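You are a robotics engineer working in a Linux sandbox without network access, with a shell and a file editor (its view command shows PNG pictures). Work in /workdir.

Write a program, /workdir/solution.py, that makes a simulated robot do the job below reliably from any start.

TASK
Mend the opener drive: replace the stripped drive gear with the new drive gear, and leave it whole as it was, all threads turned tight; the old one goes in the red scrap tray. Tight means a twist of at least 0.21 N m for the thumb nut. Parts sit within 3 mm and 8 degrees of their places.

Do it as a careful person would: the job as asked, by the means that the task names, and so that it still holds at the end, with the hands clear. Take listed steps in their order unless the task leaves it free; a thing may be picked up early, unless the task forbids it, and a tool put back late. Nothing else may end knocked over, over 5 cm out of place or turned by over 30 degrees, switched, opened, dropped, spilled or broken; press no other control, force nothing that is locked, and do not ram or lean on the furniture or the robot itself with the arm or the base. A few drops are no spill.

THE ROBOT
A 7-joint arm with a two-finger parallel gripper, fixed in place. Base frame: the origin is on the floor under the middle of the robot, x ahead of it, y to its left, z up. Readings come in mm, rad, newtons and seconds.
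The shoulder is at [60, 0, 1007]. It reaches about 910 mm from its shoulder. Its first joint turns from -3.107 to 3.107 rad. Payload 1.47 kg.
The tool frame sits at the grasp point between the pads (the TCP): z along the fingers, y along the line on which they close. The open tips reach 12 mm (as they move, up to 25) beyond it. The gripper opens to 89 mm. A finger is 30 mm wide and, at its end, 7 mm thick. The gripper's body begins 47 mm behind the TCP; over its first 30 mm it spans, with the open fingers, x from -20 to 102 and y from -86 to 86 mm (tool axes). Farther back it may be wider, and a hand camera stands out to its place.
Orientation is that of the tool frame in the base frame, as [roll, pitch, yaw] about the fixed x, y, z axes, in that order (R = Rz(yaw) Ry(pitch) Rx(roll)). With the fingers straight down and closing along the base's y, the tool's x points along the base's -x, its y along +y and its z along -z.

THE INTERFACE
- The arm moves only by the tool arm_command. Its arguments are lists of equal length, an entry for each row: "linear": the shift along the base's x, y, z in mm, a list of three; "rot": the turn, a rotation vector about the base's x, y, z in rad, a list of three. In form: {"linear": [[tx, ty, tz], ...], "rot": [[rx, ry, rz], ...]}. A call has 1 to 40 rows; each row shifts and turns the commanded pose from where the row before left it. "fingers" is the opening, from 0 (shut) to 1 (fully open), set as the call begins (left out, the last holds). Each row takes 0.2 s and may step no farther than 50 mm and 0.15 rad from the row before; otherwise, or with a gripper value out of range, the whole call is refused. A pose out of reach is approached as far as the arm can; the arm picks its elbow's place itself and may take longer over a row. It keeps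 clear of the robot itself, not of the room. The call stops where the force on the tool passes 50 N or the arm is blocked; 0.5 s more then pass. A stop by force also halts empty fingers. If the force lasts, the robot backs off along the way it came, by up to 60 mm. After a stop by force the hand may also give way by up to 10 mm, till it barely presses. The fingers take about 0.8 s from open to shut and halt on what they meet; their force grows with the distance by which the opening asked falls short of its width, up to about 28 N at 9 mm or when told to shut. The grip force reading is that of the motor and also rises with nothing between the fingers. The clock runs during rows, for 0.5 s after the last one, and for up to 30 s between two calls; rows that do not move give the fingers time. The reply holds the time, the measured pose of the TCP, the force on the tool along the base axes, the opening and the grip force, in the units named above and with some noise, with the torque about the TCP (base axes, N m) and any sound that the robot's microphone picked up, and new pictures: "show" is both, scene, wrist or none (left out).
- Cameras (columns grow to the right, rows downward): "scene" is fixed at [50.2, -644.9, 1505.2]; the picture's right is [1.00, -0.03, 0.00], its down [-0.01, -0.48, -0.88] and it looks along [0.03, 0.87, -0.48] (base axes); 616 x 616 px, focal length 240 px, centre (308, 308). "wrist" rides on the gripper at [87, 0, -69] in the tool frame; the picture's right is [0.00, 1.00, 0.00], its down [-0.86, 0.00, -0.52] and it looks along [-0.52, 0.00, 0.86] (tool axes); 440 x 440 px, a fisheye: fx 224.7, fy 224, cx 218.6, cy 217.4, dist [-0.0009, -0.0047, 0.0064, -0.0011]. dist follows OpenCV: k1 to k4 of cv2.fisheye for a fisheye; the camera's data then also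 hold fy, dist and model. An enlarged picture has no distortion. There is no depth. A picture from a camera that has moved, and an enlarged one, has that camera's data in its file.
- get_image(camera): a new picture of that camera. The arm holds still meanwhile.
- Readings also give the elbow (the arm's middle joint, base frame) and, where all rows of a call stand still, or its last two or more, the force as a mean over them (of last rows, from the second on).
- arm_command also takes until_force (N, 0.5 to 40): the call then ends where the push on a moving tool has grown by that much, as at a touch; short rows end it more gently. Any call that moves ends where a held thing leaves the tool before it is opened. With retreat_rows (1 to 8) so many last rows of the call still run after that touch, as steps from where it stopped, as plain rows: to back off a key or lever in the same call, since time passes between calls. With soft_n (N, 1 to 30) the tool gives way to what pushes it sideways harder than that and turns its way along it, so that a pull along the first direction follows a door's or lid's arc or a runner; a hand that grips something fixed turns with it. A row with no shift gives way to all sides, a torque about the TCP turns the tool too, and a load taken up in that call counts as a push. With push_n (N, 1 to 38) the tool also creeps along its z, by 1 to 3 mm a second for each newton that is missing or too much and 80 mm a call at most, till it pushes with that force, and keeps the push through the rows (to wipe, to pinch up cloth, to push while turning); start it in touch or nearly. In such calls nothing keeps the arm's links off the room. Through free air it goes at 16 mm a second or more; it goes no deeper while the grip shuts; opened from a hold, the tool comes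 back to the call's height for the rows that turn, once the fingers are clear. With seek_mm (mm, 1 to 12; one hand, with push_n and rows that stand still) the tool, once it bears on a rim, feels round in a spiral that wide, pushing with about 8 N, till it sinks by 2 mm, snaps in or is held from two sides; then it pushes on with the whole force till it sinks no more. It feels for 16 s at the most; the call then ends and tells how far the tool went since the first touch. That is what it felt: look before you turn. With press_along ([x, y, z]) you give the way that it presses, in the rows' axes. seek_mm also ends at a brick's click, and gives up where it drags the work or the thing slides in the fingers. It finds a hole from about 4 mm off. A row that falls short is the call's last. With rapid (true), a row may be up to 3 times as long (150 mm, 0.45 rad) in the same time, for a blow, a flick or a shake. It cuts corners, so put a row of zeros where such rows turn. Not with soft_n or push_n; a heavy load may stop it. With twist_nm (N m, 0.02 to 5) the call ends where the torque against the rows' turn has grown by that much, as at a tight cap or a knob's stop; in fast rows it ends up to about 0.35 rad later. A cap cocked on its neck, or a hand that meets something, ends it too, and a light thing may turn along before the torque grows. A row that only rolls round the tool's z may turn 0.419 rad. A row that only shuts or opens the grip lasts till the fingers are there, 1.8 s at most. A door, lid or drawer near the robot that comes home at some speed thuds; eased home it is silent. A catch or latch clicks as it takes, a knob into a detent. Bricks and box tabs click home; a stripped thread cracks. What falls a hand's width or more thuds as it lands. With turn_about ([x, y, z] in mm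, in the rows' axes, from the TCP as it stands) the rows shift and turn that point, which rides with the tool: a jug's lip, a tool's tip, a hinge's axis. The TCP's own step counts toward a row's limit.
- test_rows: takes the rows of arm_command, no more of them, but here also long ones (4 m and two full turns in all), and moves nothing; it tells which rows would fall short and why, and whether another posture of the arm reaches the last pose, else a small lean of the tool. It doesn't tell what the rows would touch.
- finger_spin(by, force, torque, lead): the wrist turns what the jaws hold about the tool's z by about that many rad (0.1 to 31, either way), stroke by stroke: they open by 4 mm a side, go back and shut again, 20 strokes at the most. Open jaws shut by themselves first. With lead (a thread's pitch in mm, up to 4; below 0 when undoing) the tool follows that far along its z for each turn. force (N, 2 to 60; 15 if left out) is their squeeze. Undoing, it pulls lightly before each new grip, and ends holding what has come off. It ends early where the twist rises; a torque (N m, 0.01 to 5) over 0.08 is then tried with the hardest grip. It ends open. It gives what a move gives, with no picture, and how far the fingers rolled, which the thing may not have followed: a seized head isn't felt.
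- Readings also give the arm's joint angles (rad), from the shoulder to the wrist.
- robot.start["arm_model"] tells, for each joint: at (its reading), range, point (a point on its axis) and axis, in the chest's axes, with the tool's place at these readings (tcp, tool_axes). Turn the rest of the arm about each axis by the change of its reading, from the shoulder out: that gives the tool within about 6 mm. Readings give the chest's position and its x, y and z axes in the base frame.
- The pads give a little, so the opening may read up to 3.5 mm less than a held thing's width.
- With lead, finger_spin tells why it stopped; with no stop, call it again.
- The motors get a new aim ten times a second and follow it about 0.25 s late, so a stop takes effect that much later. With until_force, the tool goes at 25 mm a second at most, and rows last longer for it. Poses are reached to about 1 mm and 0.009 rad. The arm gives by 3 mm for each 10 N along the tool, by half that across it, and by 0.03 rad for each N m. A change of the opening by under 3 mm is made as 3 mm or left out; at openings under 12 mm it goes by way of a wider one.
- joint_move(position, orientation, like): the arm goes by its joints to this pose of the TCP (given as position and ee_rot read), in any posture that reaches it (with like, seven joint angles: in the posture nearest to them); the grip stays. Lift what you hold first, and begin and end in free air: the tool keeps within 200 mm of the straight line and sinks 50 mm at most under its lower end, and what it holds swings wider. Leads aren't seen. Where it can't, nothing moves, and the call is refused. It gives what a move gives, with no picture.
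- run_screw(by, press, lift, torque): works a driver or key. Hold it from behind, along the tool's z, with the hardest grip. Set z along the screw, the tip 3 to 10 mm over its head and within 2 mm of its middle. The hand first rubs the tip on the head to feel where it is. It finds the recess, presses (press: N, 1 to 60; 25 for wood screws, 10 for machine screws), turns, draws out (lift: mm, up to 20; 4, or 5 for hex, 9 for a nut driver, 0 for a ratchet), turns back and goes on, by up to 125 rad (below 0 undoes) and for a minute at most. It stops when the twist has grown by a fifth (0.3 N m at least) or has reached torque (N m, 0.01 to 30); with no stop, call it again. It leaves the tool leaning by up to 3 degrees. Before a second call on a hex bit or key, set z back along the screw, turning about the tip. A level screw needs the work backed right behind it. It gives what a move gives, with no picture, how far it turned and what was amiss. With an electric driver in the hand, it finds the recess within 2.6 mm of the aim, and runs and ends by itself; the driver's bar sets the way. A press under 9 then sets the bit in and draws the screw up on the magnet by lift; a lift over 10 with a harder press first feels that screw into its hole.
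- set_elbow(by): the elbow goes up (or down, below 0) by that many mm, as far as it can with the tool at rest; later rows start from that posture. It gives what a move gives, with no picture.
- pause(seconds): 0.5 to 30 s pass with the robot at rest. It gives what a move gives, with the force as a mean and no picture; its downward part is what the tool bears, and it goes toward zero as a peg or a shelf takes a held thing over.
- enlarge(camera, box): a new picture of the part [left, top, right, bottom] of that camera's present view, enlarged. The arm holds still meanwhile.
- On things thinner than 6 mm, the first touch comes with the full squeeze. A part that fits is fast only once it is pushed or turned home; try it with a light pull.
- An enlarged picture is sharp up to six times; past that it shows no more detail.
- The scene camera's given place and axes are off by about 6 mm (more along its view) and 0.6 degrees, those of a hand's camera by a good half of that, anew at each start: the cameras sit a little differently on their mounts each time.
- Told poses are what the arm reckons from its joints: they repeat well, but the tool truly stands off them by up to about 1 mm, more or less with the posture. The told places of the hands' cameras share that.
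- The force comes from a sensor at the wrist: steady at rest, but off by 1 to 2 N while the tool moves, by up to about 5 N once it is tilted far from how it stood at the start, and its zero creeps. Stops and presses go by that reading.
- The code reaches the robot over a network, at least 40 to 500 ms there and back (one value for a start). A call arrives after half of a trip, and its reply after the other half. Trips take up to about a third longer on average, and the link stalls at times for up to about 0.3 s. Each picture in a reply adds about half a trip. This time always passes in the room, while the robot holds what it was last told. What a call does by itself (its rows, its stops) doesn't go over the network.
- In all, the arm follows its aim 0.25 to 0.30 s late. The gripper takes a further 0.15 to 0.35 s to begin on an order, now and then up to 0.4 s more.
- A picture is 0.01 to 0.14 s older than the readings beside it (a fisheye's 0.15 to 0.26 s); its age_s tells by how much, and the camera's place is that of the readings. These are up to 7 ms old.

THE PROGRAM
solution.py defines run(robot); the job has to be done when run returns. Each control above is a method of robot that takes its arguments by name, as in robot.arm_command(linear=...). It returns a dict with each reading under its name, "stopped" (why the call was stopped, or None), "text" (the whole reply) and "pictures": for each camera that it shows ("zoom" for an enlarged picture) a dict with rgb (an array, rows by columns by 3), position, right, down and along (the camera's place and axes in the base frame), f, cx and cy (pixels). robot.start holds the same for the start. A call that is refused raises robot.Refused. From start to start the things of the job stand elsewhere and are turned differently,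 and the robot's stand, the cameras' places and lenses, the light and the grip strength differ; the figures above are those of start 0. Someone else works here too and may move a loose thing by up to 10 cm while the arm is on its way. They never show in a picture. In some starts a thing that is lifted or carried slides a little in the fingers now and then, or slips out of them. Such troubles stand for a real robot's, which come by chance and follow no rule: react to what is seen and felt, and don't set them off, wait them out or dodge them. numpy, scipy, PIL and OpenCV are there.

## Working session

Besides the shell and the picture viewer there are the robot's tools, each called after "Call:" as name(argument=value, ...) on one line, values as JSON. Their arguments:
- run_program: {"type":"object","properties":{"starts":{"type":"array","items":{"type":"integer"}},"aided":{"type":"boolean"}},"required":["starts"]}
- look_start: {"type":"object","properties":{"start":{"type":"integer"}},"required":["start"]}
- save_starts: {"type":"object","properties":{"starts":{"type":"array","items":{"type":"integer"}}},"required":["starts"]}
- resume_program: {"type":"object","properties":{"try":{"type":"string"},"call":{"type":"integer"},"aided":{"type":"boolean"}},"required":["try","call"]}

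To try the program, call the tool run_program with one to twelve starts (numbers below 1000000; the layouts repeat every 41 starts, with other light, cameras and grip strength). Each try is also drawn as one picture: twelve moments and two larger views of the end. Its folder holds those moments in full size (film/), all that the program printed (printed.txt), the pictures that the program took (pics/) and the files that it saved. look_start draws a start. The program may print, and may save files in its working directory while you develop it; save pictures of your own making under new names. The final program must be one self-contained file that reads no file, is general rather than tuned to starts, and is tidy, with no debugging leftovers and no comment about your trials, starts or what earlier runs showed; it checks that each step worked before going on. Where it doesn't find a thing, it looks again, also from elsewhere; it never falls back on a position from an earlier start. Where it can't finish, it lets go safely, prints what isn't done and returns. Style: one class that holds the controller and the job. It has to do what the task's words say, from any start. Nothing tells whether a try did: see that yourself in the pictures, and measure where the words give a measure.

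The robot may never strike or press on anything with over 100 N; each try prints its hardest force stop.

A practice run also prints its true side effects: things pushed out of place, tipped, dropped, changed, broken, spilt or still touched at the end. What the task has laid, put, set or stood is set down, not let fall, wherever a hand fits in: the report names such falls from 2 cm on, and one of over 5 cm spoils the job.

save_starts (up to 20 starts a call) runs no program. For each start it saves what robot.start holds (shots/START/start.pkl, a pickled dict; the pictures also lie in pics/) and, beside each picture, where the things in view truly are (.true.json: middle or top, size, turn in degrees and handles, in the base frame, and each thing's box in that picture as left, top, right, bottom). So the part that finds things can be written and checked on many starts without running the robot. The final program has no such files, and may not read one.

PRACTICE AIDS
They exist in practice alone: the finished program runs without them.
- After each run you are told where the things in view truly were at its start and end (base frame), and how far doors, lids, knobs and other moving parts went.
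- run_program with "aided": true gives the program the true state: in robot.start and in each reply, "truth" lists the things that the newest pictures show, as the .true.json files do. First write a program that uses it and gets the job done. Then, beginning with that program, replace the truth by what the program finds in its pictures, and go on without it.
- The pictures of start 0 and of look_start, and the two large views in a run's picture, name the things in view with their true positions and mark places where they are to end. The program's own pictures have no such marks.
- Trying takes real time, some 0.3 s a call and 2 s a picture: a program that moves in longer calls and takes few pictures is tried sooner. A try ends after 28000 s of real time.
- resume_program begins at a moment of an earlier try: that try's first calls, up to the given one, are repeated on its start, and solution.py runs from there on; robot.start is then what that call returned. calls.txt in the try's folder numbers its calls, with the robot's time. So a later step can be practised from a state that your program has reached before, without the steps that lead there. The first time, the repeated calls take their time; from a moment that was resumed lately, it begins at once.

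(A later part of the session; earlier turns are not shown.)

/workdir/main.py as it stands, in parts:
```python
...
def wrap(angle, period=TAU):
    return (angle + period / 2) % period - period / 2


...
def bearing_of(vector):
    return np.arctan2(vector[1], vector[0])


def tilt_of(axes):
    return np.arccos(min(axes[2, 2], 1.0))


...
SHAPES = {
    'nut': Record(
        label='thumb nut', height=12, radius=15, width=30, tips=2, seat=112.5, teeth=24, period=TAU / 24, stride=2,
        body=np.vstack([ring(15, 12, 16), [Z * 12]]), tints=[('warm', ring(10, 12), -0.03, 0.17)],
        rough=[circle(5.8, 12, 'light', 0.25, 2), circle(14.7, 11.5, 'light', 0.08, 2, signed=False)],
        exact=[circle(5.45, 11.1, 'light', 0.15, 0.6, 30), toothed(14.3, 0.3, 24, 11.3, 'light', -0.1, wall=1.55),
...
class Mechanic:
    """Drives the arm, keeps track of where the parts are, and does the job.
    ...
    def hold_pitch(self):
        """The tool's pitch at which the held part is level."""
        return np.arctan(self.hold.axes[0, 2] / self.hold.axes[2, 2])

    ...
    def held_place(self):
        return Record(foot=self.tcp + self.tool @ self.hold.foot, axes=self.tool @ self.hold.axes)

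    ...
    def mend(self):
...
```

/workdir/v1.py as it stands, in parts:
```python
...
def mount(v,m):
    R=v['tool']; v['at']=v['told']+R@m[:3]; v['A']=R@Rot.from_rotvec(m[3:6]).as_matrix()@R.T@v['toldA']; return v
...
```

```bash
cd /workdir; sed -n 760,1073p main.py
```

```text
        """What speaks against a part's standing at each of these places: its neighbours and its distance from the drive."""
        x, y, _ = np.moveaxis(np.abs((obstacles - feet[:, None]) @ turned(Z * heading)), -1, 0)
        room = (np.maximum(x - 63, y - 18) if name == 'bracket' else np.hypot(x, y) - SHAPES[name].radius).min(1)
        return 0.5 * np.maximum(26 - room, 0) + 10 * np.maximum(8 - room, 0) + 0.02 * np.linalg.norm(feet - self.at(-40, -60, 0), axis=1)

    def bench_spots(self, name, heading):
        """Places on the bench before and beside the drive at which a part, turned that way, is well within its edges."""
        ends = np.abs(level(heading - self.bearing)[:2]) * (45 if name == 'bracket' else 0)
        spots = grid(np.arange(-140, 206 - ends[0], 7), np.arange(-145 + ends[1], 41 - ends[1], 7), [0])
        return placed(spots, self.origin, turned(Z * self.bearing))

    def plan_spot(self, in_tray):
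        """Where, with which heading and with which lean the held part is best set down."""
        name, options = self.held, []
        obstacles = self.obstacles(name, self.origin[2] + TRAY_FLOOR * in_tray)
        if 'bracket' in self.mounted:
            feet = self.bench_spots('bracket', self.bearing)
            kept = feet[np.argmin(self.crowding('bracket', feet, self.bearing, obstacles) + 0.05 * (feet @ -level(self.bearing)))]
            obstacles = np.vstack([obstacles, placed(SHAPES['bracket'].body, kept, turned(Z * self.bearing))])
        for turn in (0.0, -TAU / 4, -TAU / 2):
            heading = self.bearing + turn
            if in_tray:
                feet = placed(grid(span(18, 6), span(18, 6), [TRAY_FLOOR]), self.places['tray'].foot, self.places['tray'].axes)
            else:
                feet = self.bench_spots(name, heading)
            crowding = self.crowding(name, feet, heading, obstacles)
            feet, crowding = feet[np.argsort(crowding)[:300]], np.sort(crowding)[:300]
            for lean in (0.0, -0.15, -0.3) if in_tray else (0.0,):
                tcps, tool = self.carrying(feet, heading, lean)
                costs = crowding + self.awkwardness(tcps, heading, tool, SHAPES[name].width + FINGER_PLAY, obstacles)
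                options.append((costs.min() + 60 * abs(lean) + 2 * abs(turn), feet[np.argmin(costs)], heading, lean))
        cost, foot, heading, lean = min(options, key=lambda option: option[0])
        if cost > 1000:
            raise RuntimeError(f'there is no place within reach for the {SHAPES[name].label}')
        return foot, heading, lean

    def fitting_heading(self):
        """The heading, easy for the wrist, at which the held part is turned as it was on the drive."""
        if self.held == 'nut':
            return self.stroke_heading(-WRIST_SWING)
        period = SHAPES[self.held].period
        heading = self.bearing - bearing_of((self.carrying(self.origin, 0.0)[1] @ self.hold.axes)[:, 0])
        headings = heading + period * np.array(sorted(range(-8, 9), key=abs))
        return headings[np.argmax(np.abs(wrist_angle(self.origin, headings)) < 2.1)]

    def stroke_heading(self, wrist):
        """The heading over the shaft at which the last joint stands at that angle."""
        return bearing_of(self.origin - SHOULDER) - TAU / 2 - wrist

    # ------------------------------------------------------------ handling

    def take_hold(self, name):
        """Notes that the part is now in the hand, where the jaws have centred it."""
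        place = self.places.pop(name)
        self.mounted.discard(name)
        self.held = name
        self.hold = Record(foot=self.tool.T @ (place.foot - self.tcp) * [1, 0, 1], axes=self.tool.T @ place.axes)

    def held_place(self):
        return Record(foot=self.tcp + self.tool @ self.hold.foot, axes=self.tool @ self.hold.axes)

    def held_height(self):
        return self.held_place().foot[2] - self.origin[2]

    def release(self):
        name = self.held
        self.places[name] = self.held_place()
        self.open_jaws(SHAPES[name].width + FINGER_PLAY)
        self.rise(step=20)

    def pick(self, name):
        """Grips a part, on the shaft or wherever it was just seen, and lifts it. Tells whether it is in the hand."""
        shape, loose = SHAPES[name], name not in self.mounted
        if name == 'nut' and not loose:
            return self.unscrew()
        heading, lean = self.plan_grasp(name) if loose else (bearing_of(self.places[name].axes[:, 0]), 0.0)
        tcp, tool = self.grasp(name, self.places[name], heading, lean)
        self.travel(tcp, tool, fingers=(shape.width + FINGER_PLAY) / FULL_OPENING)
        if loose:
            self.go(tcp + Z * 50, tool, step=20)
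            last, place = self.places[name], self.inspect(name, self.places[name])
            if place is None:
                return False
            self.note(name, place, last)
            heading += (name == 'bracket') * wrap(bearing_of(place.axes[:, 0]) - heading, TAU / 2)
            tcp, tool = self.grasp(name, place, heading, lean)
        if self.go(tcp, tool, step=5, until_force=8) and self.tcp[2] > tcp[2] + 2.5:
            return False
        if not self.close_jaws(name):
            self.open_jaws(shape.width + FINGER_PLAY)
            return False
        self.take_hold(name)
        self.rise(step=6)
        return True

    def set_down(self, in_tray=False):
        """Stands the held part on a free spot of the bench, or in the tray."""
        foot, heading, lean = self.plan_spot(in_tray)
        for _ in range(6):
            self.travel(*self.carrying(foot, heading, lean))
            if not self.notice_moves():
                self.go(*self.carrying(foot + Z * 50, heading, lean), step=15)
                touched = self.go(*self.carrying(foot + Z * 12, heading, lean), step=5, until_force=6)
                if not touched:
                    touched = self.feel(-20, 3, step=1.5)
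                if touched and self.held_place().foot[2] < foot[2] + 7 + 35 * abs(lean):
                    return self.release()
                self.taken.append(foot + slab(40, 40, 40))
            foot, heading, lean = self.plan_spot(in_tray)
        raise RuntimeError(f'no free place was found for the {SHAPES[self.held].label}')

    def slide_on(self, seat):
        """Lowers the held part along the shaft to that height, easing it free where it binds. Tells whether it got there."""
        free = self.force
        for attempt in range(9):
            self.feel(seat - 3 - self.held_height(), 10 + 1.5 * attempt)
            if self.held_height() < seat + 1.4:
                return True
            if self.held_height() > SHAFT_TIP - 0.5:
                return False
            push = (self.force - free) * [1, 1, 0]
            self.shift(Z * 2)
            if self.held == 'new' and self.held_height() < seat + 9 and attempt:
                self.swing(0.1 * attempt * (-1) ** attempt)
            elif np.linalg.norm(push) > 2.5:
                self.shift(0.8 * push / np.linalg.norm(push))
            else:
                self.shift(level(2.4 * attempt) * (0.8 + 0.1 * attempt))
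        return False

    def put_on(self):
        """Puts the held part on the shaft. Tells whether it is seated, the nut whether it is tight."""
        name = self.held
        for _ in range(3):
            hover = self.at(0, 0, CLEAR_HEIGHT)
            self.travel(*self.carrying(hover, self.fitting_heading()))
            if not self.measure_hold() or abs(self.hold_pitch()) > 0.2:
                break
            self.go(*self.carrying(hover - Z * 5, self.fitting_heading()), step=8)
            if self.slide_on(SHAPES[name].seat + (THREAD_LENGTH if name == 'nut' else 0)):
                tight = self.screw_on() if name == 'nut' else self.release()
                self.mounted.add(name)
                place = self.on_shaft(name)
                seated = place is None or place.foot[2] < self.seat(name).foot[2] + 2.2
                self.places[name] = self.seat(name) if seated else place
                return seated and (tight or name != 'nut')
            self.rise(step=6)
        self.set_down()
        return False

    def regrip_nut(self, height, wrist):
        """Opens, turns the wrist to that angle and grips the nut, whose foot is at that height, squarely."""
        shape = SHAPES['nut']
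        self.open_jaws(shape.width + FINGER_PLAY)
        self.roll(self.wrist - wrist, step=0.4)
        self.settle()
        self.go(*self.grasp('nut', Record(foot=self.at(0, 0, height), axes=np.eye(3)), self.angles(self.aim_tool)[0], 0.0), step=6)
        idle = self.reply
        if not self.close_jaws('nut'):
            self.open_jaws(shape.width + FINGER_PLAY)
            raise InterruptedError
        return idle

    def unscrew(self):
        """Turns the nut off, stroke by stroke under a light pull, and lifts it. Tells whether it came off."""
        shape = SHAPES['nut']
        height = self.places['nut'].foot[2] - self.origin[2]
        self.travel(self.origin, tool_axes(self.stroke_heading(WRIST_SWING)), fingers=1.0)
        for _ in range(18):
            idle = self.regrip_nut(height, WRIST_SWING)
            self.places['nut'] = Record(foot=self.at(0, 0, height), axes=np.eye(3))
            self.take_hold('nut')
            self.shift(Z * 1.3)
            angle = self.wrist + WRIST_SWING
            self.roll(angle, angle * THREAD_PITCH / TAU)
            height = min(height + angle * THREAD_PITCH / TAU, shape.seat + THREAD_LENGTH + 0.5)
            self.shift(Z * 1.5, wait=2)
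            if self.force[2] - idle['force'][2] > -2.5 and not self.feel(6, 6):
                self.rise(step=5)
                return True
            self.shift(-Z * 2.8)
        self.mounted.add('nut')
        self.release()
        return False

    def screw_on(self):
        """Runs the held nut down from the shaft's tip and tightens it. Tells whether it became tight."""
        shape = SHAPES['nut']
        height, tight = shape.seat + THREAD_LENGTH, False
        self.shift(Z * (self.tcp[2] - 1.2 - self.aim[2]))
        self.swing(self.wrist - WRIST_SWING, -2 * WRIST_SWING * THREAD_PITCH / TAU, twist_nm=0.13)
        height -= (self.wrist + WRIST_SWING) * THREAD_PITCH / TAU
        for _ in range(18):
            self.shift(Z * 1.2)
            idle = self.regrip_nut(height, -WRIST_SWING)
            self.shift(-Z * 1.2)
            start = self.wrist
            stopped = self.roll(start - WRIST_SWING, (start - WRIST_SWING) * THREAD_PITCH / TAU, step=0.2, twist_nm=0.13)
            height = max(height - (self.wrist - start) * THREAD_PITCH / TAU, shape.seat)
            if stopped and self.tighten(idle['torque'][2]):
                tight = True
                break
        self.open_jaws(shape.width + FINGER_PLAY)
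        self.rise()
        return tight

    def tighten(self, zero):
        """Turns on in small steps, reading the twist at rest. Tells whether it got high enough."""
        twists = []
        while len(twists) < 14 and self.wrist < WRIST_SWING + 0.45:
            self.roll(-0.03, wait=2)
            twists.append(self.reply['torque'][2] - zero)
            if twists[-1] > TWIST_AIM:
                return True
        return np.sum(np.array(twists) > TWIST_ENOUGH) >= 2

    def recover(self, name):
        """Finds a part that has left the fingers: on the shaft, or wherever it fell."""
        if self.held:
            self.places[name] = self.held_place()
        near_shaft = np.linalg.norm((self.tcp - self.origin)[:2]) < 25
        self.open_jaws(SHAPES[name].width + FINGER_PLAY)
        self.pause(2.0)
        self.mounted.discard(name)
        self.places.setdefault(name, self.seat(name))
        place = self.on_shaft(name) if near_shaft else None
        if place is None:
            self.locate(name, fallen=True)
        else:
            self.places[name] = place
            self.mounted.add(name)

    # ------------------------------------------------------------ the job

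    def on_bench(self, name):
        place = self.places[name]
        return abs(place.foot[2] - self.origin[2]) < 3 and tilt_of(place.axes) < 0.06

    def park(self):
        self.set_down()
        return True

    def scrap(self):
        """Stands the held gear in the tray. Tells whether it is then seen to be in it."""
        self.set_down(in_tray=True)
        self.locate('tray')
        tray = self.places['tray']
        if not self.sight('old', tray.foot, 90):
            self.locate('old')
        return np.abs((self.places['old'].foot - tray.foot) @ tray.axes)[:2].max() < 40

    def bring(self, name, deliver):
        """Picks a part and delivers it, trying again where either fails or the part slips."""
        seen = False
        for _ in range(7):
            try:
                if name not in self.mounted and not seen:
                    self.locate(name, fallen=True)
                seen = False
                if not self.pick(name):
                    if name in self.mounted:
                        raise InterruptedError
                    continue
                self.measure_hold()
                if deliver != self.park and abs(self.hold_pitch()) > 0.2:
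                    self.set_down()
                elif deliver():
                    return
            except InterruptedError:
                self.recover(name)
                seen = True
                if deliver == self.park and self.on_bench(name):
                    return
        raise RuntimeError(f'the {SHAPES[name].label} could not be brought to its place')

    def steps(self):
        """The job, as (what it is, what does it, its arguments)."""
        return ([('find the drive', self.find_drive, ())]
                + [(f'find the {SHAPES[name].label}', self.locate, (name,)) for name in ('new', 'tray')]
                + [(f'take off the {SHAPES[name].label}', self.bring, (name, self.park)) for name in STACK[:-1]]
                + [('look at the scrap tray', self.locate, ('tray',)), ('scrap the stripped gear', self.bring, ('old', self.scrap))]
                + [(f'fit the {SHAPES[name].label}', self.bring, (name, self.put_on)) for name in ('new',) + STACK[-2::-1]])

    def withdraw(self):
        """Sets down what is still held and takes the open hand clear."""
        try:
            if self.held:
                self.set_down()
        except (RuntimeError, InterruptedError):
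            if self.held and self.reply['grip_width'] > 10:
                self.feel(-max(self.held_height(), 0) - 5, 4, step=4)
            self.open_jaws(FULL_OPENING)
        if self.places:
            self.travel(self.at(0, -90, SURVEY_HEIGHT), tool_axes(self.bearing), fingers=1.0)

    def mend(self):
        steps = self.steps()
        try:
            while steps:
                _, action, arguments = steps[0]
                action(*arguments)
                steps.pop(0)
        except (RuntimeError, self.robot.Refused) as trouble:
            print(f'Stopped: {trouble}. Not done: {", ".join(step[0] for step in steps)}.')
        else:
            print('The drive is mended and the stripped gear is in the scrap tray.')
        try:
            self.withdraw()
        except (RuntimeError, InterruptedError, self.robot.Refused):
            print('The hand could not be taken all the way clear.')


def run(robot):
    Mechanic(robot).mend()
```

```bash
cd /workdir; cat dv.py; cat show.py; cat m.py; cat solution.py; ls runs | tail -20; ls runs/018_start0
```

```text
import pickle,time,re,sys
from main import *
np.set_printoptions(precision=2,suppress=True,linewidth=200)
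NAMES={'nut':'thumb nut','limit':'limit gear','bracket':'shaft bracket','bush':'bronze bushing','old':'stripped drive gear','new':'new drive gear','tray':'red scrap tray'}
M=pickle.load(open('mounts.pkl','rb'))
def load(r): return pickle.load(open(f'runs/{r}/data.pkl','rb'))
def mk(d,x): return make_view(d['pic'],np.array(d['pos']),Rotation.from_euler('xyz',d['rot']).as_matrix(),x[:6],d["w"])
def draw(v,lines=(),pose=None,text=''):
    im=v.lens['rgb'][:,:,::-1].copy(); m=np.isnan(v.channels['light']); im[m]=im[m]*0.6+np.array([0,60,0])
    for l in lines:
        for q in project(v,placed_outline(v,l,*pose)[0]):
            if abs(q).max()<5000: cv2.circle(im,(int(q[0]*16),int(q[1]*16)),16,(0,0,255),-1,cv2.LINE_AA,4)
    cv2.putText(im,text,(4,14),0,0.45,(0,255,255),1); return cv2.resize(im,(440,440))
def sheet(ims,n=4,out='a.png'):
    ims=list(ims)
    while len(ims)%n: ims.append(np.zeros_like(ims[0]))
    im=np.vstack([np.hstack(ims[i:i+n]) for i in range(0,len(ims),n)])
    if im.shape[1]>1800: im=cv2.resize(im,None,fx=1800/im.shape[1],fy=1800/im.shape[1],interpolation=cv2.INTER_AREA)
    cv2.imwrite(out,im)
import sys,cv2,numpy as np,pickle,re
out=sys.argv[1]; n=int(sys.argv[2]); pat=sys.argv[3]; ims=[]
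for r in sys.argv[4:]:
    for d in pickle.load(open(f'runs/{r}/data.pkl','rb')):
        if re.fullmatch(pat,d['tag']):
            im=cv2.resize(d['pic']['rgb'][:,:,::-1].copy(),(440,440)); cv2.putText(im,r+' '+d['tag'],(4,14),0,0.45,(0,255,255),1); ims.append(im)
while len(ims)%n: ims.append(np.zeros_like(ims[0]))
im=np.vstack([np.hstack(ims[i:i+n]) for i in range(0,len(ims),n)])
if im.shape[1]>1800: im=cv2.resize(im,None,fx=1800/im.shape[1],fy=1800/im.shape[1],interpolation=cv2.INTER_AREA)
cv2.imwrite(out,im)
import sys,cv2,numpy as np
out=sys.argv[1]; n=int(sys.argv[2]); fs=sys.argv[3:]
ims=[cv2.resize(cv2.imread(f),(440,440)) for f in fs]
for im,f in zip(ims,fs): cv2.putText(im,f.split('/')[-1][:-4],(4,14),0,0.45,(0,255,255),1)
while len(ims)%n: ims.append(np.zeros_like(ims[0]))
cv2.imwrite(out,np.vstack([np.hstack(ims[i:i+n]) for i in range(0,len(ims),n)]))
import numpy as np, cv2, pickle
from scipy.spatial.transform import Rotation as Rot
Z=np.array([0,0,1.])
def wrap(a): return (a+np.pi)%(2*np.pi)-np.pi
def tool_R(h, pitch=0.0, roll=0.0):
    return (Rot.from_euler('ZYX', [h,-pitch,roll]) * Rot.from_euler('xyz', [np.pi, 0, np.pi])).as_matrix()
def project(c, P):
    d = np.asarray(P, float) - c['position']
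    x, y, z = d @ c['right'], d @ c['down'], d @ c['along']
    r = np.hypot(x, y) + 1e-9; th = np.arctan2(r, z); k = c['dist']
    td = th * (1 + k[0]*th**2 + k[1]*th**4 + k[2]*th**6 + k[3]*th**8)
    return np.stack([c['cx'] + c['f']*td*x/r, c['cy'] + c['fy']*td*y/r], -1)
def tip(w): return np.interp(w,[0,18,24,30,36,44,50,60,76,89],[24.1,25.2,25.1,24.7,24.2,23.4,22.8,21.1,16.9,12.4])
NAMES={'nut':'thumb nut','limit':'limit gear','bracket':'shaft bracket','bush':'bronze bushing','old':'stripped drive gear','new':'new drive gear','tray':'red scrap tray'}
# width, height, seat, tip height above the part's foot
PART={'nut':(30,12,852,2),'limit':(32,16,836,2.5),'bracket':(36,10,825,1.5),'bush':(22,14,822,4.3),'old':(28,36,786,24),'new':(28,36,786,24)}
class Drop(Exception): pass
class J:
    def __init__(s, robot):
        s.r=robot; s.last=robot.start; s.data=[]; s.T={}
        p,R=s.pose(); c=s.lens=robot.start['pictures']['wrist']
        s.mp=R.T@(c['position']-p); s.mR=R.T@np.array([c['right'],c['down'],c['along']]).T
        s.note(robot.start,'start')
    def note(s,r,tag):
        for t in r.get('truth') or []:
            o=s.T.get(t['name'])
            if o and t['name'] in NAMES.values() and 'centre' in t and t['name']!=getattr(s,'held',None) and np.linalg.norm(np.array(t['centre'])-o['centre'])>3: print('!!MOVED',tag,t['name'],o['centre'],o['yaw'],'->',t['centre'],t['yaw'],t['tilt'],'time',s.last['time_s'])
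            s.T[t['name']]=t
    def pose(s): return np.array(s.last['position']), Rot.from_euler('xyz', s.last['ee_rot']).as_matrix()
    def say(s, tag=''):
        l = s.last
        print(tag, 't', l['time_s'], 'p', l['position'], 'r', l['ee_rot'], 'F', l['force'], 'T', l['torque'], 'w', l['grip_width'], 'ff', l['finger_force'], 'q7', l['joint angles'][6], (l['stopped'] or '')[:150], [x for x in l['text'].split('\n') if x.split(':')[0] not in ('time_s','position','ee_rot','force','mean force','torque','grip_width','finger_force','joint angles','elbow','chest position','chest axes',"joints allow a turn about the tool's z of") and not x.startswith('stopped')] or '')
    def rows(s, lin, rot, tag='', **kw):
        s.last = s.r.arm_command(linear=np.array(lin,float).tolist(), rot=np.array(rot,float).tolist(), **kw)
        st=s.last['stopped']; p,R=s.pose()
        if st and 'row\'s line' in st:
            tot=np.sum(lin,0); L=np.linalg.norm(tot)
            if L>1e-6: s.cmd = s.cmd + tot/L*((p-s.cmd)@tot/L)
        elif st or 'soft_n' in kw or 'push_n' in kw:
            s.cmd=p; s.CR=R
        else:
            s.cmd = s.cmd+np.sum(lin,0)
            for w in rot: s.CR = Rot.from_rotvec(w).as_matrix()@s.CR
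        if tag: s.say(tag)
        return s.last
    def sync(s):
        p,R=s.pose(); e=s.cmd-p; w=Rot.from_matrix(s.CR@R.T).as_rotvec()
        s.cmd=p+np.clip(e,-0.6,0.6); s.CR=Rot.from_rotvec(np.clip(w,-0.006,0.006)).as_matrix()@R
        return np.abs(e).max()>0.9 or np.abs(w).max()>0.009
    def line(s,p,R=None,step=30,tag='line',**kw):
        R=s.CR if R is None else R
        d=np.array(p,float)-s.cmd; w=Rot.from_matrix(R@s.CR.T).as_rotvec()
        n=int(min(40,max(1,np.ceil(np.linalg.norm(d)/step),np.ceil(np.linalg.norm(w)/0.13))))
        return s.rows([d/n]*n,[w/n]*n,tag,**kw)
    def head(s): return np.arctan2(s.CR[0,1]*-1, s.CR[1,1])
    def roll(s,a,dz=0,step=0.35,tag='roll',**kw):
        n=int(min(40,max(1,np.ceil(abs(a)/step))))
        return s.rows([Z*dz/n]*n,[(-s.CR[:,2] if step>0.15 else Z)*a/n]*n,tag,**kw)
    def q7(s): return s.last['joint angles'][6]
    def turn(s,h):
        a=wrap(h-s.head())
        if abs(s.q7()-a)>np.pi: a-=np.sign(a)*2*np.pi
        if abs(a)>0.5: s.roll(a,tag='',step=0.14)
    def to(s,p,R=None,fine=False,**kw):
        R=s.CR if R is None else R
        s.line(p,R,tag='to',**kw)
        if s.last['stopped']: return
        if s.sync() and fine: s.line(p,R,tag='fix'); s.sync()
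    def grip(s,w): s.rows([Z*0],[Z*0],'grip',fingers=float(w/89))
    def shot(s,tag,P=None,rad=None):
        if P is None: r=s.r.get_image(camera='wrist')
        else:
            p,R=s.pose(); A=R@s.mR
            c=dict(s.lens,position=p+R@s.mp,right=A[:,0],down=A[:,1],along=A[:,2])
            q=project(c,P); h=max(37,c['f']*np.arctan(rad/np.linalg.norm(P-c['position'])))
            q=np.clip(q,h,440-h)
            r=s.r.enlarge(camera='wrist',box=[int(q[0]-h),int(q[1]-h),int(q[0]-h)+int(2*h),int(q[1]-h)+int(2*h)])
        s.note(r,tag)
        s.data.append(dict(tag=tag,pic=list(r['pictures'].values())[0],pos=s.last['position'],rot=s.last['ee_rot'],w=s.last['grip_width'],truth=dict(s.T),seen=[t['name'] for t in r.get('truth') or []]))
    def where(s,n): return np.array(s.T[NAMES[n]]['centre'],float)
    def wait(s): s.last=s.r.pause(seconds=0.5)
    def inhand(s,n,tag):
        s.shot(tag+'_full')
        p,R=s.pose(); t=s.T[NAMES[n]]
        o=R.T@(np.array(t['centre'])-p)
        print('HAND',tag,n,np.round(o,1),'tilt',t['tilt'],'yaw',round(np.degrees(wrap(np.radians(t['yaw'])-s.head()))),'w',s.last['grip_width'], 'truth', t['centre'])
        s.shot(tag,p-Z*(25 if n in('old','new') else 18),48 if n in('old','new','bracket') else 26)
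        if np.linalg.norm(o)>45 or s.last['grip_width']<10:
            s.wait(); s.grip(70); s.to([*s.cmd[:2],905]); s.wait(); s.shot('drop_'+n+'_full'); t=s.T[NAMES[n]]
            s.shot('drop_'+n,np.array(t['centre']),70)
            print('!!DROP',tag,t,'rel',(np.array(t['centre'])-s.C)@np.array([s.U,s.V]).T,'time',s.last['time_s'])
            if t['tilt']>5 or t['foot_top_z'][0]>745: raise RuntimeError('dropped '+n)
            raise Drop()
        return np.array(t['centre'])-p
    def spot(s,n):
        obs=[(s.where(k),r) for k,r in (('new',36),('tray',88),('nut',16),('limit',16),('bush',15)) if NAMES[k] in s.T and s.where(k)[2]<790]
        if s.where('bracket')[2]<790: obs+=[(s.where('bracket')+s.U*k,22) for k in (-45,-22,0,22,45)]
        best=None
        for u in range(-120,215,5):
            for v in range(-130,50,5):
                pts=[(u+k,v) for k in ((-45,-22,0,22,45) if n=='bracket' else (0,))]
                cl=min(np.hypot(max(abs(a)-80,0),max(abs(b)-60,0))-22 for a,b in pts)
                if max(a for a,b in pts)>205 or np.hypot(*((s.C+s.U*u+s.V*v)[:2]-[60,0]))>680: continue
                if v>-110 and u<185: continue
                for o,r in obs: cl=min(cl,min(np.linalg.norm((s.C+s.U*a+s.V*b-o)[:2])-r-22 for a,b in pts))
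                sc=min(cl,25)-0.02*np.hypot(u+60,v)
                if best is None or sc>best[0]: best=(sc,u,v)
        print('spot',n,best)
        return s.C+s.U*best[1]+s.V*best[2]
    def pick(s,n,h=None):
        w,H,seat,g=PART[n]; h=s.h0 if h is None else h
        s.held=None
        for k in range(3):
            c=s.where(n)
            if np.hypot(c[0]-60,c[1])>700:
                az=np.arctan2(c[1],c[0]-60); out=np.array([np.cos(az),np.sin(az),0]); L=tool_R(az+np.pi,-0.35)
                print('LEAN',c)
                s.to([*(c-out*100)[:2],905],tool_R(h0:=s.h0),fingers=(w+14)/89); s.turn(az+np.pi)
                G=c+Z*(g-H/2+8)-L[:,2]*(tip(w)-3)
                s.to(G-L[:,2]*80,L); s.shot('lean_hi'); s.to(G,L,step=8,fine=True); s.shot('lean_lo'); s.held=NAMES[n]; s.grip(0); s.to(G+Z*10,step=5); s.inhand(n,'lean')
                s.to(G+Z*10-out*70,step=10); s.line(G-Z*5-out*70,step=1.5,until_force=3); s.grip(w+14); s.to(s.cmd-L[:,2]*60); s.shot('lean_done'); s.held=None; s.to([*s.cmd[:2],905],tool_R(az+np.pi)); s.turn(h); c=s.where(n)
            s.to([*c[:2],905],tool_R(h),fingers=(w+14)/89); s.shot('pick_%s_hi'%n)
            s.shot('pick_%s_hiz'%n,c,110)
            if np.linalg.norm(s.where(n)-c)<3: break
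        if c[2]<790:
            s.to([*c[:2],c[2]+H/2+45]); s.wait(); s.shot('pick_%s_lo'%n,c,w/2+14 if n not in('new','bracket') else 50); s.shot('pick_%s_lof'%n)
            c=s.where(n)
        else: c[:2]=s.C[:2]
        s.to([*c[:2],c[2]-H/2+g+tip(w)],fine=True,step=8)
        s.held=NAMES[n]
        s.grip(0); s.inhand(n,'grip_'+n)
        s.to([*c[:2],900+(20 if n in('old','new') else 0)],step=6); s.inhand(n,'lift_'+n)
    def park(s,n,P=None,floor=740):
        w,H,seat,g=PART[n]
        P=s.spot(n) if P is None else P
        s.to([*P[:2],s.cmd[2]],tool_R(s.h0),step=20); s.inhand(n,'over_'+n)
        z=floor+g+tip(w)
        s.to([*P[:2],z+10],step=15); s.inhand(n,'low_'+n)
        s.line([*P[:2],z-8],step=1.5,until_force=3,tag='down')
        s.grip(w+12); s.to([*P[:2],z+45]); s.wait(); s.shot('parked_%s_full'%n); s.shot('parked_'+n,np.array([*P[:2],750]),w/2+14 if n not in('old','bracket') else 50); s.held=None
        s.to([*P[:2],905])
    def fit(s,n,h=None):
        w,H,seat,g=PART[n]; h=s.h0 if h is None else h
        z0=864+g+tip(w)+8
        s.to([*s.C[:2],max(z0,s.cmd[2])],tool_R(h),step=20); s.wait()
        o=s.inhand(n,'hover_'+n); o[:2]*=np.abs(o[:2])>1.0
        A=np.array([*(s.C-o)[:2],0])
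        s.to(A+Z*z0,fine=True)
        if n=='nut': s.roll(s.q7()+1.9); s.sync(); seat+=9.4
        z=seat+H/2-o[2]
        for k in range(6):
            s.line([*s.cmd[:2],z-3],step=2,until_force=10,tag='INS')
            if s.pose()[0][2]<z+1.2: break
            s.rows([Z*0]*10,[Z*0]*10,'seek',push_n=8,soft_n=2)
            if s.pose()[0][2]<z+1.2: break
        s.inhand(n,'in_'+n)
        if n!='nut':
            s.grip(w+12); s.to(s.C+Z*905); s.wait(); s.shot('fitted_%s_full'%n); s.shot('fitted_'+n,s.C+Z*830,50); s.held=None
            print('FITTED',s.T[NAMES[n]])
    def unscrew(s):
        s.to(s.C+Z*905,tool_R(s.h0),fingers=42/89); s.roll(s.q7()-2.0); z=878.7
        s.held=NAMES['nut']
        for k in range(14):
            s.to(s.C+Z*z,fine=True,step=8); s.grip(0)
            s.line(s.cmd+Z*1.3,tag='')
            a=s.q7()+2.0; s.roll(a,a*1.5/2/np.pi,step=0.3); z+=a*1.5/2/np.pi
            s.rows([Z*1.5,Z*0,Z*0],[Z*0]*3,'test')
            if s.last['force'][2]>-2.5: break
            s.line(s.cmd-Z*2.8,tag=''); s.grip(42); s.roll(s.q7()-2.0,step=0.4,tag=''); s.sync()
        s.to(s.C+Z*905,step=5); s.turn(s.h0); s.to(s.C+Z*905,tool_R(s.h0)); s.inhand('nut','lift_nut')
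    def screw(s):
        z=s.pose()[0][2]
        for k in range(14):
            s.line([*s.cmd[:2],z-1.2],tag='')
            a=s.q7()-2.0; q=s.q7()
            s.roll(a,a*1.5/2/np.pi,step=0.2,twist_nm=0.13)
            z-=(s.q7()-q)*1.5/2/np.pi
            if s.last['stopped']: break
            s.line(s.cmd+Z*1.2,tag=''); s.grip(42); s.roll(s.q7()+2.0,step=0.4,tag=''); s.sync(); s.to(s.C+Z*z,tool_R(s.head()),fine=True); s.grip(0)
        for i in range(30):
            s.rows([Z*0]*3,[-Z*0.03,Z*0,Z*0],'tight')
            if s.last['torque'][2]>0.4: break
        s.grip(42); s.to(s.C+Z*905); s.turn(s.h0); s.to(s.C+Z*905,tool_R(s.h0)); s.wait(); s.shot('end_full'); s.shot('end',s.C+Z*850,40)
    def run(s):
        b=s.T['shaft bracket']; s.C=np.array([*b['centre'][:2],0.]); s.h0=h0=np.radians(b['yaw'])
        s.U=np.array([np.cos(h0),np.sin(h0),0]); s.V=np.cross(Z,s.U)
        p=s.C-s.V*60+Z*1010; az=np.arctan2(p[1],p[0]-60); R=tool_R(h0)
        s.last=s.r.joint_move(position=p.tolist(),orientation=Rot.from_matrix(R).as_euler('xyz').tolist(),like=[az,0.3,0,1.4,0,1.4,wrap(az-h0-np.pi)]); s.cmd=p; s.CR=R; s.say('jm'); print(s.last['joint angles'])
        s.wait(); s.shot('ov0'); s.shot('ov0z',s.C+Z*800,110)
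        for i,(dh,du,dv,z,pitch,roll) in enumerate([(0,0,0,960,0,0),(0,0,0,900,0,0),(0,-30,0,925,0.35,0),(0,30,0,935,-0.35,0),(-1.6,0,0,900,0,0),(-1.6,0,-30,935,0,0.3),(-1.6,30,0,935,0,-0.3),(-3.14,0,0,900,0,0),(-3.14,0,30,960,0,0)]):
            if i==3: s.to(s.C+Z*935,tool_R(h0))
            s.turn(h0+dh); s.to(s.C+s.U*du+s.V*dv+Z*z,tool_R(h0+dh,pitch,roll)); s.wait()
            s.shot('cal%d'%i,s.C+Z*845,70); s.shot('calz%d'%i,s.C+Z*864,22)
        for i,(dh,du,dv) in enumerate([(-3.14,-140,-70),(-3.14,100,-60),(0,140,-80),(0,0,-110)]):
            s.to([*s.cmd[:2],1000]); s.turn(h0+dh); s.to(s.C+s.U*du+s.V*dv+Z*1000,tool_R(h0+dh)); s.wait(); s.shot('sv%d'%i); s.shot('svz%d'%i,s.C+s.U*du+s.V*dv+Z*740,190)
        def again(f):
            for k in range(4):
                try: return f()
                except Drop: pass
        try: s.unscrew(); s.park('nut')
        except Drop: pass
        for n in ('limit','bracket','bush'):
            try: s.pick(n); s.park(n)
            except Drop: pass
        again(lambda:(s.pick('old'), s.shot('tray_look'), s.park('old',s.where('tray'),744)))
        s.to(s.C+Z*905); s.wait(); s.shot('bare',s.C+Z*820,50); s.shot('bare_full')
        def new():
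            s.turn(h0); s.pick('new'); s.turn(h0)
            d=wrap(2*(np.radians(s.T[NAMES['new']]['yaw'])-h0))/2
            h=h0-d if -d<0.4 else h0-d-np.pi
            s.to(s.C+Z*s.cmd[2],step=20); s.turn(h); s.fit('new',h); s.turn(h0)
        again(new)
        for n in ('bush','bracket','limit','nut'): again(lambda:(s.pick(n,np.radians(s.T[NAMES[n]]['yaw']) if n=='bracket' else None), s.fit(n)))
        s.screw()
def run(robot):
    j=J(robot)
    try: j.run()
    except RuntimeError as e:
        print('FAIL',e); j.wait(); j.wait(); j.to([*j.cmd[:2],960]); j.shot('fail')
    finally: pickle.dump(j.data,open('data.pkl','wb'))
005_start1
006_start1
007_start1
008_start1
009_start1
010_start1
012_start1
013_start1
014_start1
015_start1
016_start0
016_start2
017_start0
017_start2
018_start0
018_start2
018_start3
018_start4
018_start5
018_start6
calls.txt
data.pkl
film
film.png
pics
printed.txt
solution.py
```

```bash
cd /workdir; cat > dbg.py <<'EOF'


# ======== practice-only logging (never part of the final program) ========
import pickle as _pk, time as _tm, traceback as _tb
np.set_printoptions(precision=2, suppress=True, linewidth=220)
_N = {'nut':'thumb nut','limit':'limit gear','bracket':'shaft bracket','bush':'bronze bushing','old':'stripped drive gear','new':'new drive gear','tray':'red scrap tray'}
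_D, _T, _stack = [], {}, []
def _f(v):
    if isinstance(v, Record) and hasattr(v, 'foot'):
        return 'P(%s yaw %.1f tilt %.1f sc %.2f)' % (v.foot, np.degrees(bearing_of(v.axes[:, 0])), np.degrees(np.arccos(min(abs(v.axes[2, 2]), 1))), getattr(v, 'score', -1))
    if isinstance(v, Record): return 'view%d' % getattr(v, 'k', -1)
    if isinstance(v, (tuple, list)): return '(' + ', '.join(_f(x) for x in v) + ')'
    if isinstance(v, np.ndarray): return str(v) if v.size < 7 else 'M'
    if isinstance(v, float): return '%.2f' % v
    if isinstance(v, dict): return 'dict'
    if callable(v): return v.__name__
    return str(v)
def _true(name):
    t = _T.get(_N[name])
    if not t: return None
    return t
def _log(*a): print('  ' * len(_stack) + ' '.join(str(x) for x in a))
class _Robot:
    def __init__(s, r):
        s.r, s.start, s.Refused, s.n, s.t = r, r.start, r.Refused, 0, 0
        s.note(r.start)
    def note(s, r):
        s.t = r.get('time_s', s.t)
        for t in r.get('truth') or []: _T[t['name']] = t
    def __getattr__(s, k):
        def f(**kw):
            s.n += 1
            r = getattr(s.r, k)(**kw); s.note(r)
            if k in ('arm_command', 'joint_move'):
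                tot = np.sum(kw['linear'], 0) if 'linear' in kw else kw['position']
                ex = {a: b for a, b in kw.items() if a not in ('linear', 'rot', 'position', 'orientation', 'like')}
                _log('.', s.n, 't%.0f' % s.t, np.array(tot), np.sum(kw.get('rot', [[0]]), 0), _f(tuple(ex.items())), '->', r['position'], 'F', r['force'], 'T', r['torque'][2], 'w', r['grip_width'], 'q7', r['joint angles'][6], (r['stopped'] or '')[:90], 'REACH' if 'out of reach' in r['text'] else '')
            return r
        return f
def _wrap(name):
    g = getattr(Mechanic, name)
    def f(self, *a, **kw):
        _log('>', name, _f(a), kw or '', 't%.0f' % self.robot.t, 'call', self.robot.n); _stack.append(name); c = _tm.process_time()
        try: r = g(self, *a, **kw)
        except BaseException as e:
            _stack.pop(); _log('<', name, 'RAISED', repr(e)); raise
        _stack.pop(); ex = ''
        part = a[0] if a and isinstance(a[0], str) else self.held
        if name in ('inspect', 'on_shaft', 'measure_hold', 'sight') and part and _true(part):
            t = _true(part); p = self.held_place() if name == 'measure_hold' else self.places.get(part) if name == 'sight' else r
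            if p is not None:
                ex = 'ERR %s yaw %.1f tilt %.1f vs %s' % (p.foot + p.axes[:, 2] * SHAPES[part].height / 2 - t['centre'], np.degrees(wrap(bearing_of(p.axes[:, 0]) - np.radians(t['yaw']), SHAPES[part].period)), np.degrees(tilt_of(p.axes)), t['tilt'])
            else: ex = 'TRUE %s tilt %s' % (t['centre'], t['tilt'])
        if name == 'measure_hold': ex += ' hold ' + _f(self.hold) + ' pitch %.3f' % self.hold_pitch()
        if name == 'calibrate': ex = 'mount %s %s origin %s %.2f' % (self.mount[:3], self.mount[3:] * 1000, self.origin, np.degrees(self.bearing)) + (' TRUE %s %s' % (_true('bracket')['centre'], _true('bracket')['yaw']) if _true('bracket') else '')
        _log('<', name, _f(r), ex, 'cpu %.1f' % (_tm.process_time() - c))
        return r
    f.__name__ = name
    setattr(Mechanic, name, f)
for _n in 'find_drive drive_in calibrate inspect sight locate notice_moves on_shaft measure_hold plan_grasp plan_spot pick set_down slide_on put_on unscrew screw_on tighten recover scrap bring withdraw'.split():
    if hasattr(Mechanic, _n): _wrap(_n)
_look = Mechanic.look
def _look2(self, *a, **kw):
    v = _look(self, *a, **kw); v.k = len(_D)
    _D.append(dict(tag='%d_%s_%s' % (v.k, _stack[-1] if _stack else '', self.held or ''), pic=v.lens, pos=self.reply['position'], rot=self.reply['ee_rot'], w=self.reply['grip_width'], truth=dict(_T), stack=list(_stack), mount=self.mount, origin=self.origin, bearing=self.bearing, held=self.held, hold=self.hold, places=dict(self.places), mounted=set(self.mounted)))
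    _log('* view', v.k); return v
Mechanic.look = _look2
_best, _search = best_fit, search
def best_fit(*a):
    r = _best(*a); _log('~ fit', _f(r)); return r
def search(*a):
    r = _search(*a); _log('~ search', getattr(a[1], 'label', 'drive'), _f(r)); return r
def run(robot):
    r = _Robot(robot); m = Mechanic(r)
    try:
        if 'HOOK' in globals(): HOOK(m)
        m.mend()
    except Exception: _tb.print_exc(); print(_tb.format_exc())
    finally:
        _pk.dump(_D, open('data.pkl', 'wb')); print('END t', r.t, 'calls', r.n, 'views', len(_D))
EOF
cat > mk.sh <<'EOF'
#!/bin/sh
cd /workdir; cat main.py dbg.py $1 > solution.py; python -m py_compile solution.py && echo ok
EOF
chmod +x mk.sh; ./mk.sh
```

```text
ok
```

Call:
run_program(starts=[0,3], aided=true)

```text
start 0: the program ran to its end; ended at 672 s after 423 calls; force stops 0; side effects: none; picture: runs/019_start0/film.png
truly, at the start (base frame, mm): new drive gear middle [592.0, 390.0, 758.0], turned -156.0 degrees; shaft bracket middle [488.0, 502.0, 830.0], turned -45.0 degrees; limit gear middle [488.0, 502.0, 844.0], turned -45.0 degrees; thumb nut middle [488.0, 502.0, 858.0], turned -45.0 degrees; stripped drive gear middle [488.0, 502.0, 804.0], turned -45.0 degrees; scrap top [313.0, 592.0, 744.0], turned -68.0 degrees; red scrap tray middle [313.0, 592.0, 755.0], turned -68.0 degrees
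truly, at the end (base frame, mm): new drive gear middle [488.0, 502.0, 804.0], turned 135.0 degrees; shaft bracket middle [488.0, 503.0, 830.0], turned -45.0 degrees; limit gear middle [487.0, 502.0, 844.0], turned -1.0 degrees; thumb nut middle [488.0, 502.0, 858.0], turned -173.0 degrees; stripped drive gear middle [312.0, 593.0, 762.0], turned -40.0 degrees; scrap top [313.0, 592.0, 744.0], turned -68.0 degrees; red scrap tray middle [313.0, 592.0, 755.0], turned -68.0 degrees; leaflet middle [588.0, 717.0, 873.0], turned -38.0 degrees
  . 406 t646 [0. 0. 0.] [-0.   -0.   -0.03] () -> [489.3, 500.6, 880.8] F [0.2, 0.3, -0.2] T 0.17 w 30.0 q7 1.667  
        . 407 t647 [0. 0. 0.] [-0.   -0.   -0.03] () -> [489.3, 500.7, 880.8] F [-0.1, -0.7, -0.4] T 0.12 w 30.0 q7 1.696  
        . 408 t648 [0. 0. 0.] [-0.   -0.   -0.03] () -> [489.1, 500.8, 880.8] F [0.4, 0.5, -0.3] T 0.13 w 30.0 q7 1.721  
        . 409 t650 [0. 0. 0.] [-0.   -0.   -0.03] () -> [489.1, 500.8, 880.7] F [-0.7, -0.8, 0.5] T 0.14 w 30.0 q7 1.751  
        . 410 t651 [0. 0. 0.] [-0.   -0.   -0.03] () -> [489.1, 500.8, 880.7] F [-0.4, -0.6, 0.5] T 0.14 w 29.5 q7 1.777  
        . 411 t652 [0. 0. 0.] [-0.   -0.   -0.03] () -> [489.2, 500.7, 880.7] F [0.8, -0.1, -0.3] T 0.06 w 29.5 q7 1.808  
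        . 412 t654 [0. 0. 0.] [-0.   -0.   -0.03] () -> [489.1, 500.8, 880.7] F [0.8, 0.4, -0.2] T 0.11 w 29.5 q7 1.834  
        . 413 t655 [0. 0. 0.] [-0.   -0.   -0.03] () -> [489.1, 500.8, 880.7] F [-0.5, -0.9, -0.1] T -0.02 w 29.5 q7 1.866  
        . 414 t656 [0. 0. 0.] [-0.   -0.   -0.03] () -> [489.1, 500.8, 880.7] F [-0.9, -1.1, 0.7] T 0.03 w 29.2 q7 1.892  
        . 415 t657 [0. 0. 0.] [-0.   -0.   -0.03] () -> [489.0, 500.9, 880.7] F [1.2, 0.6, -0.2] T 0.09 w 29.2 q7 1.918  
        . 416 t658 [0. 0. 0.] [-0.   -0.   -0.03] () -> [489.0, 500.9, 880.6] F [-0.9, -1.0, 0.7] T 0.22 w 28.8 q7 1.943  
        . 417 t660 [0. 0. 0.] [-0.   -0.   -0.03] () -> [488.9, 501.0, 880.6] F [-0.6, -0.3, 0.7] T 0.28 w 29.2 q7 1.97  
      < tighten True  cpu 0.0
      . 418 t661 [0. 0. 0.] [0. 0. 0.] ((fingers, 0.47)) -> [489.0, 501.0, 880.6] F [0.2, -0.2, 0.0] T -0.01 w 42.5 q7 1.979  
      . 419 t662 [ 0.    0.   22.48] [ 0. -0. -0.] () -> [489.8, 500.4, 903.5] F [0.3, -0.6, -0.3] T -0.02 w 42.5 q7 1.983  
    < screw_on True  cpu 0.3
    > on_shaft (nut)  t662 call 419
      . 420 t668 [-0.62  1.02  0.  ] [0.   0.   3.58] ((fingers, 1.00)) -> [489.2, 500.6, 903.2] F [0.4, -0.4, -0.4] T -0.02 w 88.8 q7 -1.367  
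      * view 59
      ~ fit P([489.01 501.37 853.02] yaw -53.1 tilt 0.2 sc 0.66)
    < on_shaft P([489.01 501.37 853.02] yaw -53.1 tilt 0.2 sc 0.66) ERR [ 1.   -0.65  1.02] yaw -0.1 tilt 0.2 vs 0 cpu 0.3
  < put_on True  cpu 0.8
< bring None  cpu 1.7
The drive is mended and the stripped gear is in the scrap tray.
> withdraw ()  t670 call 422
  . 423 t672 [-63.62 -63.44 102.  ] [-0.  0. -0.] ((fingers, 1.00)) -> [425.8, 437.0, 1005.6] F [0.4, -0.4, -0.5] T -0.02 w 88.8 q7 -1.386  
< withdraw None  cpu 0.0
END t 671.8 calls 423 views 60

start 3: the program ran to its end; ended at 624 s after 414 calls; force stops 0; side effects: none; picture: runs/019_start3/film.png
truly, at the start (base frame, mm): new drive gear middle [480.0, 197.0, 758.0], turned 42.0 degrees; shaft bracket middle [417.0, 361.0, 830.0], turned -45.0 degrees; limit gear middle [417.0, 361.0, 844.0], turned -45.0 degrees; thumb nut middle [417.0, 361.0, 858.0], turned -45.0 degrees; stripped drive gear middle [417.0, 361.0, 804.0], turned -45.0 degrees; scrap top [208.0, 432.0, 744.0], turned -44.0 degrees
truly, at the end (base frame, mm): new drive gear middle [417.0, 360.0, 804.0], turned -45.0 degrees; shaft bracket middle [417.0, 360.0, 830.0], turned -46.0 degrees; limit gear middle [417.0, 361.0, 844.0], turned -47.0 degrees; thumb nut middle [417.0, 361.0, 858.0], turned 41.0 degrees; stripped drive gear middle [207.0, 432.0, 762.0], turned -45.0 degrees; scrap top [208.0, 432.0, 744.0], turned -44.0 degrees; red scrap tray middle [208.0, 432.0, 755.0], turned -44.0 degrees; leaflet middle [530.0, 552.0, 873.0], turned -29.0 degrees
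] [0.   0.   3.91] () -> [416.7, 360.6, 882.0] F [0.7, 0.1, -0.4] T 0.02 w 41.9 q7 -1.909  
      . 399 t602 [ 0.    0.   -0.88] [-0. -0. -0.] () -> [416.7, 360.1, 880.8] F [0.4, 0.1, -0.2] T 0.02 w 41.9 q7 -1.904  
      . 400 t604 [0. 0. 0.] [0. 0. 0.] ((fingers, 0.00)) -> [417.0, 360.7, 881.7] F [1.1, 1.6, 0.1] T 0.02 w 29.6 q7 -1.904  
      . 401 t605 [ 0.   0.  -1.2] [0. 0. 0.] () -> [417.0, 360.8, 881.7] F [0.0, -0.3, 2.3] T 0.02 w 29.6 q7 -1.904  
      . 402 t608 [ 0.    0.   -0.93] [ 0.   0.  -3.9] ((twist_nm, 0.13)) -> [416.3, 360.6, 880.9] F [-0.2, 0.4, 0.9] T -0.21 w 28.8 q7 0.34 stopped in row 13: the torque grew by the amount asked; the commanded pose is now the meas 
      > tighten (0.02)  t608 call 402
        . 403 t609 [0. 0. 0.] [ 0.   -0.   -0.03] () -> [416.3, 360.6, 880.9] F [0.7, 0.3, 0.0] T 0.17 w 28.8 q7 0.358  
        . 404 t610 [0. 0. 0.] [ 0.   -0.   -0.03] () -> [416.3, 360.6, 880.9] F [0.9, -0.3, -0.3] T 0.17 w 29.1 q7 0.384  
        . 405 t612 [0. 0. 0.] [ 0.   -0.   -0.03] () -> [416.3, 360.6, 880.9] F [0.7, -0.5, -0.3] T 0.3 w 29.1 q7 0.412  
        . 406 t613 [0. 0. 0.] [ 0.   -0.   -0.03] () -> [416.3, 360.7, 880.9] F [1.1, -0.4, -0.3] T 0.32 w 29.1 q7 0.442  
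        . 407 t614 [0. 0. 0.] [ 0.   -0.   -0.03] () -> [416.3, 360.7, 880.9] F [0.8, -0.2, -0.1] T 0.44 w 29.1 q7 0.468  
      < tighten True  cpu 0.0
      . 408 t615 [0. 0. 0.] [0. 0. 0.] ((fingers, 0.47)) -> [416.3, 360.7, 880.9] F [0.6, 0.1, 0.0] T 0.02 w 41.6 q7 0.476  
      . 409 t616 [ 0.    0.   22.29] [ 0. -0.  0.] () -> [415.9, 360.2, 902.8] F [0.6, -0.1, -0.2] T 0.02 w 41.6 q7 0.466  
    < screw_on True  cpu 0.2
    > on_shaft (nut)  t616 call 409
      . 410 t620 [ 0.64 -0.22  0.  ] [0.   0.   1.99] ((fingers, 1.00)) -> [416.0, 360.3, 903.0] F [0.6, 0.0, -0.1] T 0.02 w 88.8 q7 -1.485  
      . 411 t621 [0.34 0.   0.  ] [ 0. -0. -0.] ((fingers, 1.00)) -> [416.4, 359.9, 903.0] F [0.5, -0.4, 0.0] T 0.02 w 88.8 q7 -1.485  
      * view 60
      ~ fit P([417.05 360.34 852.85] yaw -49.2 tilt 0.2 sc 0.67)
    < on_shaft P([417.05 360.34 852.85] yaw -49.2 tilt 0.2 sc 0.67) ERR [ 0.03 -0.65  0.85] yaw -0.2 tilt 0.2 vs 0 cpu 0.2
  < put_on True  cpu 0.7
< bring None  cpu 1.7
The drive is mended and the stripped gear is in the scrap tray.
> withdraw ()  t622 call 413
  . 414 t624 [-63.34 -63.94 102.  ] [0. 0. 0.] ((fingers, 1.00)) -> [353.4, 296.4, 1005.2] F [0.5, -0.1, 0.2] T 0.01 w 88.8 q7 -1.667  
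< withdraw None  cpu 0.0
END t 624.0 calls 414 views 61
```

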